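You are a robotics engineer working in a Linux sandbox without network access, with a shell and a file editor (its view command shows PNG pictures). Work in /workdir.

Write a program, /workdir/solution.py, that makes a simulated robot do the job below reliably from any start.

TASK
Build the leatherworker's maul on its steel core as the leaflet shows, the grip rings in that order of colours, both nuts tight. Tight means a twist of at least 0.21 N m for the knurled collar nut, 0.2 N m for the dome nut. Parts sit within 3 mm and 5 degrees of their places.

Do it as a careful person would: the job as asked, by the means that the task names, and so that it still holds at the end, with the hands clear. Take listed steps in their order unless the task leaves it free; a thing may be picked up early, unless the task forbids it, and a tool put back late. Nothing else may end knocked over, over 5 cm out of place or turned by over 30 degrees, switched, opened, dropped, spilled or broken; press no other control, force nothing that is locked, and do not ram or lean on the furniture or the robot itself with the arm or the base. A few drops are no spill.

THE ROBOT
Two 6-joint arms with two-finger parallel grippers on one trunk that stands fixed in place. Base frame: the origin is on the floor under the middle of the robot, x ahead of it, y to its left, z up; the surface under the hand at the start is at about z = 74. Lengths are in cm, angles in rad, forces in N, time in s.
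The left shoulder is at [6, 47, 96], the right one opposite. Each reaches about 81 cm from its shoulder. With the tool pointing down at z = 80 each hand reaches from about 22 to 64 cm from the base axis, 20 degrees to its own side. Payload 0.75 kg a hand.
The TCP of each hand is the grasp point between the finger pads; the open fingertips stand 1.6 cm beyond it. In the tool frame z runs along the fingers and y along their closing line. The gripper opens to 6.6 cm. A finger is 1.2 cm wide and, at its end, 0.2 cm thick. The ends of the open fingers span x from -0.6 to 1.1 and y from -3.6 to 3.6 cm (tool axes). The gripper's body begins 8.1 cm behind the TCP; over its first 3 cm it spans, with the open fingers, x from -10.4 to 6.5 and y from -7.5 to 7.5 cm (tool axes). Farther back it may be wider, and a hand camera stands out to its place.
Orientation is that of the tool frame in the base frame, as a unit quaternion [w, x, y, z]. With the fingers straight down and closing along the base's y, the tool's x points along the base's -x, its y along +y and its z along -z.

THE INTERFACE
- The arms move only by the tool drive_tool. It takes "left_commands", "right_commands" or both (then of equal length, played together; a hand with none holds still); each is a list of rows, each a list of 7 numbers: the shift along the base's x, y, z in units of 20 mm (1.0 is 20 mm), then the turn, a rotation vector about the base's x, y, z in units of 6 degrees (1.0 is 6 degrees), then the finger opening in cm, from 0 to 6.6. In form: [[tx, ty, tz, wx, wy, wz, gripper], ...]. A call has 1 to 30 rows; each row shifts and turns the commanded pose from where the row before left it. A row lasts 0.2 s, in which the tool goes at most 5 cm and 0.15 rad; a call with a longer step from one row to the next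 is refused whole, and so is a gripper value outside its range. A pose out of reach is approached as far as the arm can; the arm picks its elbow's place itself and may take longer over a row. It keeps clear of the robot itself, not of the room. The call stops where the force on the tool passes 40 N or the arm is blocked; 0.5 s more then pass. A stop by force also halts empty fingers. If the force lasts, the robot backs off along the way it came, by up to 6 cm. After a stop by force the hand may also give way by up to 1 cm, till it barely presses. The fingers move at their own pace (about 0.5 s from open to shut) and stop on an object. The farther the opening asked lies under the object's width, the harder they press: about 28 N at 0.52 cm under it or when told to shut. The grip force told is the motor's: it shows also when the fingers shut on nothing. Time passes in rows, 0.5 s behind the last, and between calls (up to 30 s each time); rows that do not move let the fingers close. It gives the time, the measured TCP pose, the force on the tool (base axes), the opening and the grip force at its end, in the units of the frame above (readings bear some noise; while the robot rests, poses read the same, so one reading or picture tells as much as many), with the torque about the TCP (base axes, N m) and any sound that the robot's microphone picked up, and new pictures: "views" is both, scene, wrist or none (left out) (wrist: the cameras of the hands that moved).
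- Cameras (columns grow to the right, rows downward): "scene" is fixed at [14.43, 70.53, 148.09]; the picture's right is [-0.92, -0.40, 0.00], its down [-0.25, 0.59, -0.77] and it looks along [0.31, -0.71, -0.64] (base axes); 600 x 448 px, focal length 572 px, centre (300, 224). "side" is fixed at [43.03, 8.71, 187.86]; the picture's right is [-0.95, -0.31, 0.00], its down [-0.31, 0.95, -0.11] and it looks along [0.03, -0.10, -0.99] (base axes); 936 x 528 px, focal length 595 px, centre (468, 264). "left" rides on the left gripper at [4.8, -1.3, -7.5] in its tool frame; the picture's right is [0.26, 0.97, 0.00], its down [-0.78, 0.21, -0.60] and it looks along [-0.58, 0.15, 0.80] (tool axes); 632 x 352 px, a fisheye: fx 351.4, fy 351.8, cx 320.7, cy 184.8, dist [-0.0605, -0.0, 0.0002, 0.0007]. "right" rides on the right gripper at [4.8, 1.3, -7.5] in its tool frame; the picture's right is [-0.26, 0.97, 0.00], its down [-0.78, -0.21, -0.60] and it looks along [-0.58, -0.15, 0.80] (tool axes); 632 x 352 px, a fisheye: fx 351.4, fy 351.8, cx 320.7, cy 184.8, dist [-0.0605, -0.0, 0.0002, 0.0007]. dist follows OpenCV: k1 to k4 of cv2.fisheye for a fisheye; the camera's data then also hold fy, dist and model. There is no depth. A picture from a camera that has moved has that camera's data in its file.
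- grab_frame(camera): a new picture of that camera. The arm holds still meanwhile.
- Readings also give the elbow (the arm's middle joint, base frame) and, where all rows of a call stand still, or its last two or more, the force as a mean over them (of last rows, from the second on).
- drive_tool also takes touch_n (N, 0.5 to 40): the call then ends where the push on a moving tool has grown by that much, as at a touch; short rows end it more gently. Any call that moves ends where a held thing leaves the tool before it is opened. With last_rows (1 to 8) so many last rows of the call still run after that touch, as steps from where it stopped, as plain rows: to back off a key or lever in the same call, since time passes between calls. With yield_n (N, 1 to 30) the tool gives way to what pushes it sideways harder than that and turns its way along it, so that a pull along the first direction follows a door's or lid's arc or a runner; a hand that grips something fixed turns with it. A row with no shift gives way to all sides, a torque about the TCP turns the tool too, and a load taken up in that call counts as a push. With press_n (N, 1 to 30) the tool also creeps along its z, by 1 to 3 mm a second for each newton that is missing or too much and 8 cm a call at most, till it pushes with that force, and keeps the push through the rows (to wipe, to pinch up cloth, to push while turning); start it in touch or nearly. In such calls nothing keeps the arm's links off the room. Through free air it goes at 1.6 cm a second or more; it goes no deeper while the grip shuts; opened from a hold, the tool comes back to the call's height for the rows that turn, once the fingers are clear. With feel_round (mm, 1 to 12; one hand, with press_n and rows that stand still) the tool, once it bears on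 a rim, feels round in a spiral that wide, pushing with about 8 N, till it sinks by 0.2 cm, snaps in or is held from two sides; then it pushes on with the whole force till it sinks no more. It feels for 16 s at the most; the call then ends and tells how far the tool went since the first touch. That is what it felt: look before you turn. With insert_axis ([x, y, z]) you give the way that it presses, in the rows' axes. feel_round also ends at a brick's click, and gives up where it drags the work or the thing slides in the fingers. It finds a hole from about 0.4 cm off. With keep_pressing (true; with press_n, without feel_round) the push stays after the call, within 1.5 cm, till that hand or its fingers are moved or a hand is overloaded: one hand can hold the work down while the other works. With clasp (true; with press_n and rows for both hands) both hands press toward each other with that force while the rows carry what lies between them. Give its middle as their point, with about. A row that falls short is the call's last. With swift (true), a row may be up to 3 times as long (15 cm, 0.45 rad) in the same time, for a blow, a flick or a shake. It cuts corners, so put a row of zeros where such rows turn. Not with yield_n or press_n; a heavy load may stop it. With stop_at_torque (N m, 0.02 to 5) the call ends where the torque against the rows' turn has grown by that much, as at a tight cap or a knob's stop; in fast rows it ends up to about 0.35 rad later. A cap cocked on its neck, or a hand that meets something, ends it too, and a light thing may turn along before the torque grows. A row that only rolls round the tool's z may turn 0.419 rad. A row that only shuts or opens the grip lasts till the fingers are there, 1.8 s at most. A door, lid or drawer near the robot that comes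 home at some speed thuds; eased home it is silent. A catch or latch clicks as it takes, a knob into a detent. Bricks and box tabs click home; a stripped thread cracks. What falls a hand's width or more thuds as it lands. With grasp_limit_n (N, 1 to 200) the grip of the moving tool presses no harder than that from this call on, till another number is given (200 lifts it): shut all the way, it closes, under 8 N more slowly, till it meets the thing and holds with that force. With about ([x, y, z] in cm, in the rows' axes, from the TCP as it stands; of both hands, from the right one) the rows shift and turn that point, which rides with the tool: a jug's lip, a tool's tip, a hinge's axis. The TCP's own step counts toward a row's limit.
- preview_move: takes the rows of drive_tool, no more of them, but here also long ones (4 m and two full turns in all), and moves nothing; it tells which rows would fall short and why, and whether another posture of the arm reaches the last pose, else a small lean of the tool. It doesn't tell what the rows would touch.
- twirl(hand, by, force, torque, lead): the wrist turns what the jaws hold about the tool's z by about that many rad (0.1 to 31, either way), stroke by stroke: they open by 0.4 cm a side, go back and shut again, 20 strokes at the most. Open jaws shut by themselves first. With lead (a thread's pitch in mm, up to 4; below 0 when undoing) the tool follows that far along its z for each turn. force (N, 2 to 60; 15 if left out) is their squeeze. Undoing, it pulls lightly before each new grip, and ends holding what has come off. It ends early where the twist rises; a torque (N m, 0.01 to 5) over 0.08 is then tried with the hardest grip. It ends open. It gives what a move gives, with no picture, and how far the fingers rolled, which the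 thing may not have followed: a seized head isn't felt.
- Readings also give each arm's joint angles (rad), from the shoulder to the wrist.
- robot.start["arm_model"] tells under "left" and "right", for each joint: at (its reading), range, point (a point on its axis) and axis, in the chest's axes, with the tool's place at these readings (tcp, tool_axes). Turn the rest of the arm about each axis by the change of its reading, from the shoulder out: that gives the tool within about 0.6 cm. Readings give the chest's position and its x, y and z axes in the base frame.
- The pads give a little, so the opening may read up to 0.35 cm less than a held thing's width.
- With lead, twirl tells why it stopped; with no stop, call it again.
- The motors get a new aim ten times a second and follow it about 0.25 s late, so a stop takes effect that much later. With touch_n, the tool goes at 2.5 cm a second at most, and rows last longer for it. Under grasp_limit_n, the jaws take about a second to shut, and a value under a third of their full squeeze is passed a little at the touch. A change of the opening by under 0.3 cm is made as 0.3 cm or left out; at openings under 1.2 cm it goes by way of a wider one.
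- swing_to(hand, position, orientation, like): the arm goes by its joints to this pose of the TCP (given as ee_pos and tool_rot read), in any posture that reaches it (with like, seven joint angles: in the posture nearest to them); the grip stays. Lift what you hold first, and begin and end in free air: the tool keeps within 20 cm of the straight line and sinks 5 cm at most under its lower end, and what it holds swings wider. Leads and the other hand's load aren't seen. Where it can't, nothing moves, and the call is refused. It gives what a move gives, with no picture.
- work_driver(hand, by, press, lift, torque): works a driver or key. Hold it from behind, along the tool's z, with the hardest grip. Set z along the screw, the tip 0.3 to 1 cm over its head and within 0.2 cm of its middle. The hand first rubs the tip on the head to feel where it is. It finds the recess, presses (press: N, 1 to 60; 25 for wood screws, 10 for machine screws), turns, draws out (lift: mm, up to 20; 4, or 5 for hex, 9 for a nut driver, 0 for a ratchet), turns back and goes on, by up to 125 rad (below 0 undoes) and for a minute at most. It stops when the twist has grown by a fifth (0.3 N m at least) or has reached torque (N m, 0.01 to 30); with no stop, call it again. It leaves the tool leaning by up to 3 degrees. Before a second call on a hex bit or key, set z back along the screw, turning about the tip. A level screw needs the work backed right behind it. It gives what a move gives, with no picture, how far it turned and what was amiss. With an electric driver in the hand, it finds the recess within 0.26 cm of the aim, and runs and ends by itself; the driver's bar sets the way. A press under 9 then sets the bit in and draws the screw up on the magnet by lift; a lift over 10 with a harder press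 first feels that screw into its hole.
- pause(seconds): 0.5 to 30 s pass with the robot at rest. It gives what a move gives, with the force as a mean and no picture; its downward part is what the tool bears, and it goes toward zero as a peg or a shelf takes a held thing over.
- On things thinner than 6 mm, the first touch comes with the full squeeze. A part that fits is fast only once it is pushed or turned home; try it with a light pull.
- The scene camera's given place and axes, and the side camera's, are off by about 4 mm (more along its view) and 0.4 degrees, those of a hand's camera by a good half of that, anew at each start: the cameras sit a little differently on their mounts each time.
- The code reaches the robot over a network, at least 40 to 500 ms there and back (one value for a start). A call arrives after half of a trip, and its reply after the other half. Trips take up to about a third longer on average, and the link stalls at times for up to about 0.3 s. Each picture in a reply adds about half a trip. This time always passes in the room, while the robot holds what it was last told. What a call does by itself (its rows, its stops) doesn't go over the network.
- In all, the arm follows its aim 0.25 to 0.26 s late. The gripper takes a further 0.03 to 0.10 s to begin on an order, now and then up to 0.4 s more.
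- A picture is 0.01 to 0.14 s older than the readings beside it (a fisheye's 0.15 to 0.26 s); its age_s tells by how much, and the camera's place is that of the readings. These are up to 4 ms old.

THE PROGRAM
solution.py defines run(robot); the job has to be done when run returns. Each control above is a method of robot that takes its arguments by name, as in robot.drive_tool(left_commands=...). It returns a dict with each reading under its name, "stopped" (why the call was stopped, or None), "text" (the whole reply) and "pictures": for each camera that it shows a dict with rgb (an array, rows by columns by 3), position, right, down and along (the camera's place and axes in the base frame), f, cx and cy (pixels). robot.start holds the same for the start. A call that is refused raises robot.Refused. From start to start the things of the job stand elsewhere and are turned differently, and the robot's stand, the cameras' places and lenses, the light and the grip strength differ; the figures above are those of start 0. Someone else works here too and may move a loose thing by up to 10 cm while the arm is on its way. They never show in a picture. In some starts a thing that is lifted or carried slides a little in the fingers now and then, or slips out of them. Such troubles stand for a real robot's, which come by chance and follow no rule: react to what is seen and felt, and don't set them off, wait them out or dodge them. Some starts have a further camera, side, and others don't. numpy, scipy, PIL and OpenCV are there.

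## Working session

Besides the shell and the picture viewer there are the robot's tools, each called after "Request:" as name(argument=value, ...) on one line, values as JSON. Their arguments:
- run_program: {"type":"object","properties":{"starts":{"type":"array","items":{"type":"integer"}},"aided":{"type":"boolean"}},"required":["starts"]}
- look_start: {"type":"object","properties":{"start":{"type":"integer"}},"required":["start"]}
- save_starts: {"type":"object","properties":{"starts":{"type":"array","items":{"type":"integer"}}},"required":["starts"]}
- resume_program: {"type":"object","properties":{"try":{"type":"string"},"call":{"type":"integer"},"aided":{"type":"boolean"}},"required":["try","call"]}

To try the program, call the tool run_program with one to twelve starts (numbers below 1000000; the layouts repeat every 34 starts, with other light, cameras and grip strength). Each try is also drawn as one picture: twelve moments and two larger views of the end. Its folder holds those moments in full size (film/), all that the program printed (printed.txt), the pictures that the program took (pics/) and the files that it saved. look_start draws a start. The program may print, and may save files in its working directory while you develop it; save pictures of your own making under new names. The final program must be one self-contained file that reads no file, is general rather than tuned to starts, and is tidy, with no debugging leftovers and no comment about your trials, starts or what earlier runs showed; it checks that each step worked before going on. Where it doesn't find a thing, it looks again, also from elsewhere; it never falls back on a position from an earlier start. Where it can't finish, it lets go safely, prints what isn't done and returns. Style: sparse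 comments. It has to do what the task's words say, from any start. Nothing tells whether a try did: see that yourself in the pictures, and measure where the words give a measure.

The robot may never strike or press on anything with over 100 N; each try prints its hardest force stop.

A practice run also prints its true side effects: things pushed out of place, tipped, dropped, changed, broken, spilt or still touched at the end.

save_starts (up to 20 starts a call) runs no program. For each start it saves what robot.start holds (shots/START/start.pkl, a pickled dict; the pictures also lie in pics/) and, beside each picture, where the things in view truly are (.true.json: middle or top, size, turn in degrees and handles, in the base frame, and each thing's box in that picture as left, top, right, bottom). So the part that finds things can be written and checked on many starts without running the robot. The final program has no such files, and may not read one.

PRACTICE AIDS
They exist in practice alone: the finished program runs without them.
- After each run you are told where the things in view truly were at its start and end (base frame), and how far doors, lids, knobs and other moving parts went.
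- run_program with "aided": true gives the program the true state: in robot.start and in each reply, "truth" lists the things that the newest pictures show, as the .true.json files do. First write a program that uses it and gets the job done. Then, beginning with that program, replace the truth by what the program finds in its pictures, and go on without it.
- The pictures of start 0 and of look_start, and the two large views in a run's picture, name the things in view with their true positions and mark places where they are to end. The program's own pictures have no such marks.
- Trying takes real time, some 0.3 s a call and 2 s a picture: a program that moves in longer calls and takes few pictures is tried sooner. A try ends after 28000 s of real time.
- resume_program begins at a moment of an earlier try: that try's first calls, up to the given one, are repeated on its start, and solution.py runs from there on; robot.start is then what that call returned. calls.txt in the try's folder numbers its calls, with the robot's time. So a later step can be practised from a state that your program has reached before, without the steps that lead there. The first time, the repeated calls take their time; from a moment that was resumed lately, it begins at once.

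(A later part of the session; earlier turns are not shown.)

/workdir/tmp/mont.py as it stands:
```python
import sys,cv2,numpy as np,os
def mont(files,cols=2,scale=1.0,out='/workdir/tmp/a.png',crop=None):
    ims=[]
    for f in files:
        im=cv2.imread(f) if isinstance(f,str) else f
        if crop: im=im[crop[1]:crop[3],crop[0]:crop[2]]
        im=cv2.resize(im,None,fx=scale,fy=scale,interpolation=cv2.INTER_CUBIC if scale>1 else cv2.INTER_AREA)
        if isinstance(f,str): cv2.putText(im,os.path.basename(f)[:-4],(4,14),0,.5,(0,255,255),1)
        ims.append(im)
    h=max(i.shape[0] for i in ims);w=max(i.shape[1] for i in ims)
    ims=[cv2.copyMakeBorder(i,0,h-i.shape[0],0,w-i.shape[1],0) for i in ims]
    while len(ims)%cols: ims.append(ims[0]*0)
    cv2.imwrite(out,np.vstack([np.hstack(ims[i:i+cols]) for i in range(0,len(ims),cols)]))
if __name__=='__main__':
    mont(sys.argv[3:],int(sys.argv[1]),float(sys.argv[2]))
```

Request:
run_program(starts=[11])

```text
start 11: the program ran to its end; ended at 680 s after 397 calls; force stops 0; side effects: none; picture: runs/008_start11/film.png
truly, at the start (base frame, cm): maul head middle [39.7, -3.8, 78.5], turned -20.0 degrees; head plate middle [40.8, -24.0, 75.6], turned 103.0 degrees; leather grip ring middle [55.9, -32.5, 75.7], turned -70.0 degrees; leather grip ring middle [40.8, 14.5, 75.7], turned -11.0 degrees; leather grip ring middle [61.0, -42.8, 75.7], turned -128.0 degrees; leather grip ring middle [41.5, 22.7, 75.7], turned -14.0 degrees; leather grip ring middle [51.6, 20.8, 75.7], turned -43.0 degrees; leather grip ring middle [43.5, -34.2, 75.7], turned 151.0 degrees; leather grip ring middle [45.8, 8.6, 75.7], turned 47.0 degrees; leather grip ring middle [60.3, -13.2, 75.7],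 turned 115.0 degrees; leather grip ring middle [52.2, 13.8, 75.7], turned 83.0 degrees; brass pommel middle [50.3, -35.2, 75.6], turned -17.0 degrees; knurled collar nut middle [43.1, -17.7, 75.9], turned -9.0 degrees; dome nut middle [55.6, -44.1, 76.2], turned 92.0 degrees; maul core middle [51.0, -13.5, 86.0], turned -90.0 degrees; maul board middle [53.0, -13.5, 74.9], turned -90.0 degrees
truly, at the end (base frame, cm): maul head middle [50.9, -13.5, 79.5], turned 18.0 degrees; head plate middle [50.9, -13.5, 83.2], turned 158.0 degrees; leather grip ring middle [55.9, -32.5, 75.7], turned -70.0 degrees; leather grip ring middle [40.8, 14.5, 75.7], turned -11.0 degrees; leather grip ring middle [61.0, -42.8, 75.7], turned -128.0 degrees; leather grip ring middle [41.5, 22.7, 75.7], turned -14.0 degrees; leather grip ring middle [51.6, 20.8, 75.7], turned -43.0 degrees; leather grip ring middle [43.5, -34.2, 75.7], turned 151.0 degrees; leather grip ring middle [45.8, 8.6, 75.7], turned 47.0 degrees; leather grip ring middle [60.3, -13.2, 75.7], turned 115.0 degrees; leather grip ring middle [52.2, 13.8, 75.7], turned 83.0 degrees; brass pommel middle [50.3, -35.2, 75.6], turned -17.0 degrees; knurled collar nut middle [51.0, -13.5, 84.7], turned 12.0 degrees; dome nut middle [55.6, -44.1, 76.2], turned 92.0 degrees; maul core middle [51.0, -13.5, 86.0], turned -92.0 degrees; maul board middle [53.0, -13.5, 74.9], turned -90.0 degrees
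truly, parts that move: brown mailer right inner wall turns from 90 (shut) to 0 (open) degrees: 0 at the start, 0 to 0 on the way, 0 at the end
```

```bash
cd /workdir; sed -n '/^sweep/,$p' runs/008_start11/log.txt | grep -v '^   \[' | cut -c1-200 | awk 'NR<22 || NR>95'; grep foot runs/008_start11/log.txt | cut -d' ' -f3 | tr '\n' ' '; python3 tmp/mont.py 2 0.7 $(ls runs/008_start11/d*nut.jpg | sed -n '1p;26p')
```

```text
sweep 65.0 [ 31.57 -23.43]
 nut [-0.01 -0.04  0.11] 0.5
0 foot 9.51 True w 3.07 [-1.7 -2.9  0.2] [-0.04  0.01  0.03]
     None [-0.   -0.05  0.01] [-3.1 -3.9  2.4] [-0.08  0.02  0.1 ] 3.07 []
     None [0.   0.01 0.01] [-3.6 -3.   1.1] [-0.01  0.08  0.12] 3.07 []
     None [-0.02  0.01  0.05] [-1.  -2.7  0.4] [ 0.14 -0.02  0.16] 3.07 []
clock: 239.4
left_ee_pos: [21.87, 52.1, 104.24]
left_tool_rot: [0.005, 0.001, 1.0, 0.003]
left_force: [-0.3, 0.7, 0.7]
left_wrist_torque: [0.01, 0.01, 0.0]
left_width: 6.59
left_finger_force: 0.0
left_joint angles: [-0.307, -0.654, 0.0, 2.199, -0.003, 1.587, -0.311]
left_elbow: [-6.92, 42.92, 123.4]
right_ee_pos: [50.87, -12.85, 86.06]
right_tool_rot: [0.527, 0.173, 0.827, -0.094]
right_force: [-1.0, -2.7, 0.4]
right_wrist_torque: [0.14, -0.02, 0.16]
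right_width: 3.07
right_finger_force: 23.2
     None [-0.04 -0.05  0.07] [-1.3 -2.2  0.1] [ 0.11 -0.03  0.17] 3.1 []
 nut [-0.02 -0.07 -0.02] 0.47
15 foot 9.13 True w 3.09 [-3.5 -3.9  2.3] [-0.03  0.13  0.04]
     None [-0.04 -0.05  0.04] [-0.8 -0.7  0.3] [0.12 0.04 0.14] 3.09 []
     None [-0.06 -0.06  0.09] [-0.8 -3.5 -0.3] [ 0.14 -0.03  0.2 ] 3.09 []
     None [-0.1  -0.05  0.07] [ 0.1 -3.3 -0.4] [0.17 0.01 0.17] 3.09 []
 nut [-0.01 -0.08 -0.05] 0.47
16 foot 9.08 True w 3.1 [-3.4 -3.1  2.2] [-0.04  0.14  0.01]
     None [-0.01 -0.08  0.01] [-0.4 -2.5 -0.6] [0.04 0.07 0.14] 3.1 []
     None [ 0.01 -0.05  0.02] [-0.9 -1.8 -1.4] [0.18 0.   0.18] 3.1 []
     None [-0.08 -0.1   0.03] [-1.3 -2.7 -1.5] [ 0.19 -0.01  0.15] 3.1 []
 nut [-0.02 -0.08 -0.03] 0.45
17 foot 9.05 True w 3.07 [1.7 0.8 4. ] [0.   0.14 0.05]
     None [-0.02 -0.09 -0.01] [-1.6 -1.4 -1.3] [0.09 0.08 0.15] 3.07 []
     None [ 0.   -0.02 -0.02] [-3.  -3.2 -0.9] [ 0.05 -0.01  0.15] 3.09 []
     None [-0.02 -0.06 -0.01] [-3.2 -3.4 -1.7] [0.16 0.   0.16] 3.09 []
 nut [ 0.   -0.09 -0.02] 0.45
18 foot 9.03 False w 3.1 [-3.5 -4.3  2.3] [0.03 0.13 0.03]
     None [-0.04 -0.1   0.03] [-0.9 -1.5 -0.5] [0.11 0.08 0.1 ] 3.1 []
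     None [-0.05 -0.12  0.04] [-1.2 -1.8 -0.9] [0.14 0.02 0.15] 3.1 []
     None [-0.05 -0.11  0.03] [-0.7 -2.8 -0.2] [0.2  0.   0.17] 3.1 []
 nut [-0.02 -0.04 -0.04] 0.45
19 foot 9.0 True w 3.07 [-5.  -3.   1.9] [0.02 0.08 0.03]
     None [ 0.01 -0.05  0.  ] [-1.7 -2.2  1.1] [0.04 0.05 0.15] 3.07 []
     None [-0.07 -0.09  0.03] [-0.6 -1.2 -1. ] [0.16 0.01 0.15] 3.07 []
     None [-0.05 -0.04 -0.  ] [-1.5 -2.5 -0.8] [ 0.13 -0.05  0.16] 3.07 []
 nut [-0.01 -0.07 -0.02] 0.45
20 foot 8.97 True w 3.1 [-4.9 -3.1  3.1] [ 0.03  0.06 -0.01]
     None [-0.08 -0.13  0.08] [-1.1 -2.3  0.2] [0.08 0.06 0.15] 3.09 []
     None [ 0.05 -0.05  0.05] [-2.3 -2.9  1.6] [0.07 0.05 0.11] 3.1 []
     None [ 0.04 -0.05  0.04] [-2.5 -2.9 -0.6] [0.09 0.01 0.18] 3.1 []
 nut [-0.01 -0.07 -0.02] 0.45
21 foot 8.95 True w 3.09 [-3.7 -3.3  2.2] [ 0.06 -0.05  0.03]
     None [-0.02 -0.11  0.05] [-1.1 -0.9 -0.2] [0.09 0.03 0.09] 3.07 []
     None [ 0.04 -0.09  0.03] [-1.7 -1.8 -0.3] [ 0.1  -0.02  0.14] 3.07 []
     None [ 0.04 -0.12  0.06] [-1.8 -2.1 -1. ] [ 0.2  -0.07  0.16] 3.07 []
 nut [-0.02 -0.06 -0.02] 0.44
22 foot 8.93 True w 3.1 [ 1.7 -1.   4.1] [-0.01  0.16 -0.04]
     None [ 0.03 -0.08  0.02] [-1.5 -1.4 -1.5] [0.09 0.09 0.18] 3.1 []
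     None [ 0.04 -0.09  0.03] [-1.2 -2.7 -0.5] [0.11 0.04 0.17] 3.1 []
     None [ 0.09 -0.04  0.02] [-2.7 -2.9 -1.5] [ 0.05 -0.03  0.17] 3.1 []
 nut [-0.03 -0.07 -0.05] 0.46
23 foot 8.87 True w 3.07 [1.4 0.1 3. ] [-0.03  0.11  0.04]
     None [-0.03 -0.11 -0.  ] [-1.4 -1.8  0. ] [0.1  0.12 0.11] 3.07 []
     None [-0.02 -0.06 -0.03] [-1.6 -1.  -0.3] [0.14 0.02 0.18] 3.07 []
     None [-0.01 -0.06 -0.03] [-1.8 -2.5 -0.8] [0.1  0.   0.15] 3.07 []
 nut [-0.01 -0.07 -0.01] 0.42
24 foot 8.87 False w 3.1 [-3.7 -1.6  0.7] [ 0.03  0.12 -0.01]
     None [ 0.01 -0.06  0.07] [-2.  -1.4  1.6] [0.08 0.16 0.09] 3.1 []
     None [ 0.06 -0.04  0.07] [-1.  -2.2 -0.5] [0.07 0.05 0.14] 3.1 []
     None [ 0.01 -0.08  0.09] [-0.5 -3.2  0.4] [ 0.19 -0.08  0.14] 3.1 []
 nut [-0.02 -0.07 -0.03] 0.45
25 foot 8.84 False w 3.07 [-2.2 -2.5 -0.5] [ 0.1  -0.05  0.04]
     None [-0.03 -0.12  0.23] [-0.5 -1.5  0.2] [0.09 0.11 0.14] 3.07 []
     None [ 0.04 -0.05  0.19] [-1.4 -3.2  0.9] [ 0.11 -0.01  0.14] 3.07 []
     None [ 0.12 -0.08  0.16] [-1.3 -4.1  0.5] [ 0.1  -0.03  0.14] 3.07 []
9.51 9.46 9.47 9.41 9.41 9.39 9.36 9.32 9.3 9.24 9.25 9.21 9.19 9.17 9.15 9.13 9.08 9.05 9.03 9.0 8.97 8.95 8.93 8.87 8.87 8.84 
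```

View /workdir/tmp/a.png

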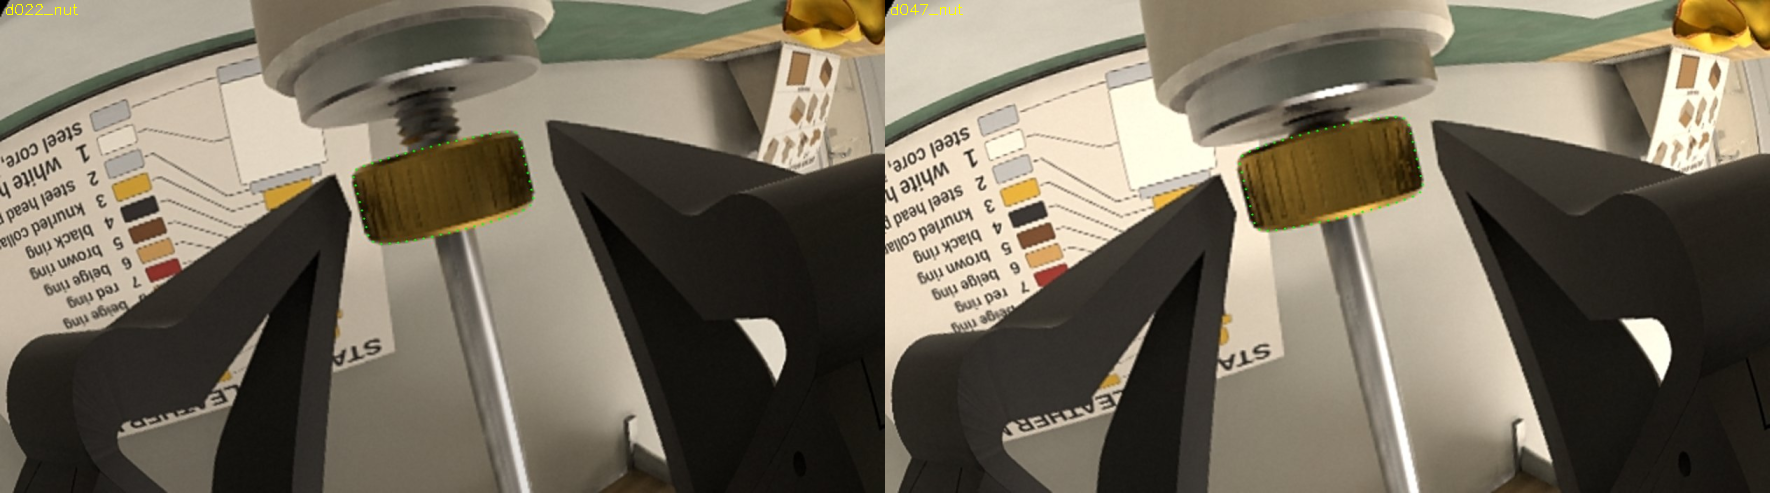

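```bash
cd /workdir && head -5 runs/008_start11/calls.txt | cut -c1-200; tail -2 runs/008_start11/calls.txt | cut -c1-200; ls -la --time-style=full-iso runs/008_start11 | head -8; python3 - <<'E'
import cv2,numpy as np,sys
sys.path.insert(0,'tmp')
from mont import mont
R='runs/007_start11/'
mont([cv2.imread(R+f)[20:420,380:860] for f in('d010_held.jpg','d011_held.jpg','d017_held.jpg','d016_held.jpg')],2,1.8)
E
```

```text
1 4.0 s drive_tool
2 8.0 s drive_tool
3 8.2 s grab_frame
4 8.4 s grab_frame
5 11.1 s drive_tool
396 675.3 s drive_tool
397 680.1 s drive_tool
total 5312
drwxr-xr-x  4 agent agent    4096 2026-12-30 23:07:47.034658642 +0000 .
drwxr-xr-x 15 agent agent    4096 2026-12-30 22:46:35.090604993 +0000 ..
-rw-r--r--  1 agent agent    8973 1970-01-01 00:00:00.000000000 +0000 calls.txt
-rw-r--r--  1 agent agent   78022 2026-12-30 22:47:56.244959855 +0000 d001_pick.jpg
-rw-r--r--  1 agent agent   72246 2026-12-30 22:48:08.649643518 +0000 d002_held.jpg
-rw-r--r--  1 agent agent   67203 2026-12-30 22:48:15.774146463 +0000 d003_held.jpg
-rw-r--r--  1 agent agent   66206 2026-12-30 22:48:18.229623410 +0000 d004_held.jpg
```

View /workdir/tmp/a.png

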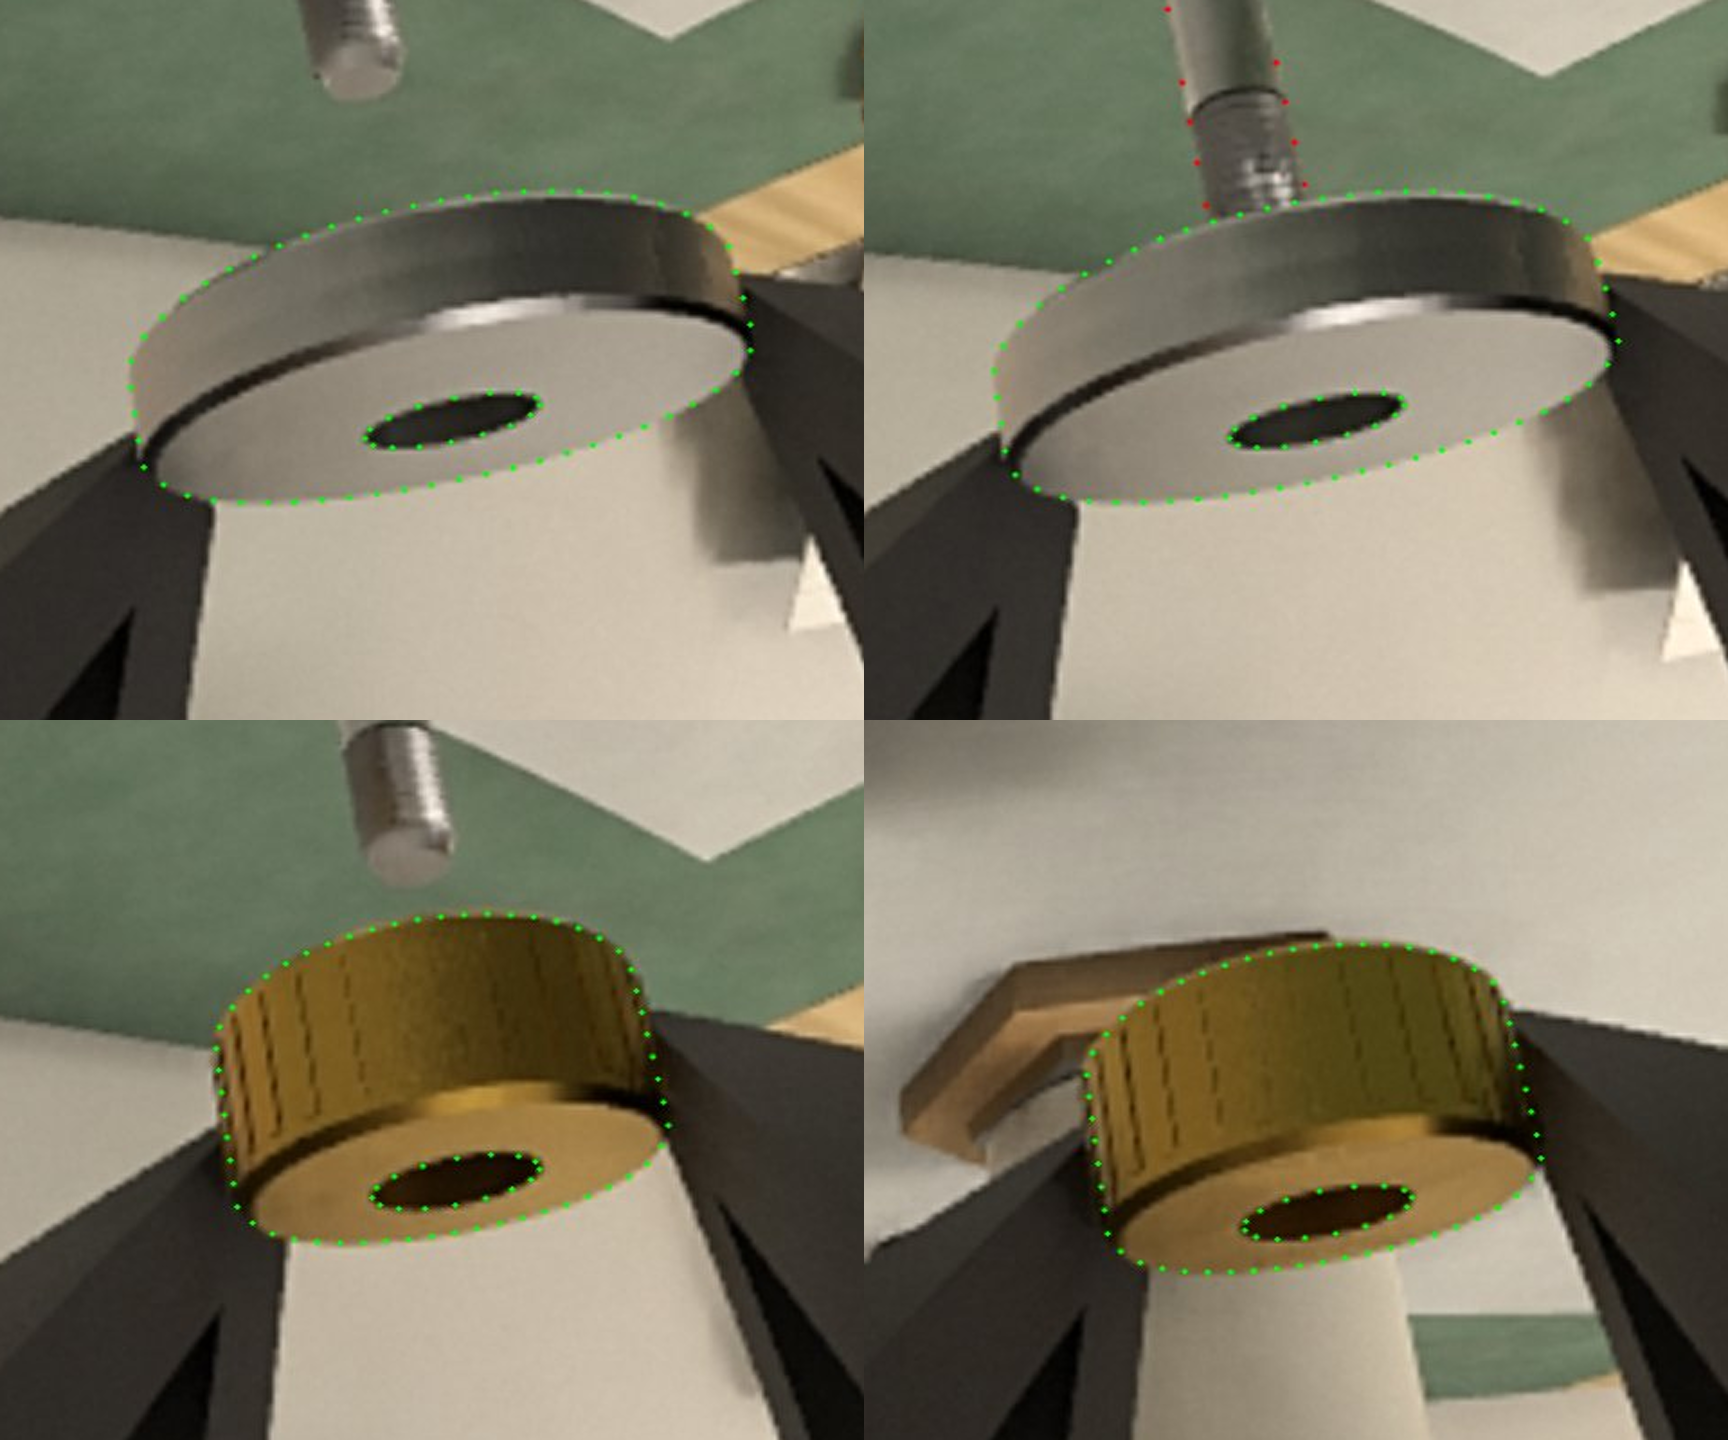

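```bash
cd /workdir && stat -c '%y %n' runs/008_start11/d*.jpg | awk '{print substr($2,1,8), substr($4,18)}' | tr '\n' ';'; echo; awk '{d=$2-p; p=$2; printf "%s%.1f ", ($4=="grab_frame"?"G":""), d}' runs/008_start11/calls.txt | cut -c1-1100; stat -c '%y %n' runs/007_start*/d001* runs/007_start*/d014* runs/007_start*/film.png
```

```text
22:47:56 d001_pick.jpg;22:48:08 d002_held.jpg;22:48:15 d003_held.jpg;22:48:18 d004_held.jpg;22:48:23 d005_held.jpg;22:48:47 d006_held.jpg;22:48:52 d007_seat.jpg;22:48:56 d008_pick.jpg;22:49:49 d009_held.jpg;22:49:56 d010_held.jpg;22:49:59 d011_held.jpg;22:50:13 d012_held.jpg;22:50:29 d013_held.jpg;22:50:34 d014_seat.jpg;22:50:38 d015_pick.jpg;22:51:29 d016_held.jpg;22:51:35 d017_held.jpg;22:51:38 d018_held.jpg;22:51:48 d019_held.jpg;22:52:02 d020_held.jpg;22:52:07 d021_seat.jpg;22:52:13 d022_nut.jpg;22:52:47 d023_nut.jpg;22:53:22 d024_nut.jpg;22:54:01 d025_nut.jpg;22:54:45 d026_nut.jpg;22:55:21 d027_nut.jpg;22:55:58 d028_nut.jpg;22:56:30 d029_nut.jpg;22:57:07 d030_nut.jpg;22:57:44 d031_nut.jpg;22:58:22 d032_nut.jpg;22:58:57 d033_nut.jpg;22:59:33 d034_nut.jpg;23:00:05 d035_nut.jpg;23:00:41 d036_nut.jpg;23:01:14 d037_nut.jpg;23:01:48 d038_nut.jpg;23:02:22 d039_nut.jpg;23:02:56 d040_nut.jpg;23:03:34 d041_nut.jpg;23:04:07 d042_nut.jpg;23:04:41 d043_nut.jpg;23:05:14 d044_nut.jpg;23:05:52 d045_nut.jpg;23:06:30 d046_nut.jpg;23:07:02 d047_nut.jpg;
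4.0 4.0 G0.2 G0.2 2.7 G0.1 2.3 G0.1 3.0 G0.1 4.6 G0.1 2.4 G0.1 2.9 G0.1 4.0 G0.1 4.5 G0.2 2.9 2.4 G0.1 2.4 G0.1 3.0 G0.1 4.5 G0.2 2.3 G0.1 2.8 G0.1 4.0 G0.1 4.5 G0.1 2.8 16.2 G0.1 3.8 2.4 1.1 1.8 2.2 G0.2 5.7 G0.1 1.6 G0.1 1.2 1.1 1.0 1.0 G0.1 2.4 2.1 2.1 2.2 2.1 2.2 G0.2 1.9 2.3 G0.1 5.0 G0.1 1.6 1.4 1.1 1.0 1.1 1.1 1.0 1.0 1.0 1.1 1.4 2.0 G0.1 5.1 G0.1 1.7 G0.1 1.2 1.0 1.1 1.0 1.0 1.0 1.7 1.0 1.0 G0.2 2.5 2.2 2.1 2.2 G0.1 1.5 2.3 G0.1 4.5 G0.1 4.0 1.6 1.0 1.1 1.0 1.0 1.2 1.0 1.0 1.0 1.5 2.0 G0.1 4.2 G0.1 1.7 G0.1 1.2 1.0 1.1 1.6 1.0 1.0 G0.1 2.5 1.9 2.0 1.9 G0.1 1.6 2.3 G0.1 4.1 2.0 G0.1 1.2 1.0 1.4 2.6 2.3 1.4 1.2 4.9 G0.2 1.1 1.0 1.1 1.0 1.4 2.7 2.2 1.4 1.9 4.8 G0.1 1.2 1.0 1.0 1.0 1.5 2.6 2.2 1.4 1.5 4.8 G0.1 1.2 1.0 1.0 1.0 1.5 2.4 2.2 1.4 2.1 4.8 G0.1 1.2 1.0 1.5 2.6 2.2 1.5 1.5 4.8 G0.1 1.2 1.0 1.0 1.0 1.4 2.7 2.2 1.5 1.4 4.8 G0.1 1.6 2.6 2.2 1.5 1.6 4.8 G0.1 1.2 1.0 1.1 1.0 1.4 2.7 2.2 1.4 1.4 4.9 G0.1 1.2 1.0 1.0 1.4 2.7 2.2 1.4 1.4 4.9 G0.1 1.2 1.0 1.0 1.4 2.7 2.2 1.4 1.4 4.9 G0.1 1.2 1.0 1.0 1.4 2.7 2.2 1.5 1.4 4.9 G0.1 1.2 1.4 2.6 2.2 1.5 1.8 4.8 G0.1 1.3 1.0 1.1 1.0 1.4
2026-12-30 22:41:21.606591771 +0000 runs/007_start11/d001_pick.jpg
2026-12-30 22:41:27.213238778 +0000 runs/007_start7/d001_pick.jpg
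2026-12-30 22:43:12.896116938 +0000 runs/007_start11/d014_seat.jpg
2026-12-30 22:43:40.778283311 +0000 runs/007_start7/d014_seat.jpg
1970-01-01 00:00:00.000000000 +0000 runs/007_start11/film.png
1970-01-01 00:00:00.000000000 +0000 runs/007_start7/film.png
```

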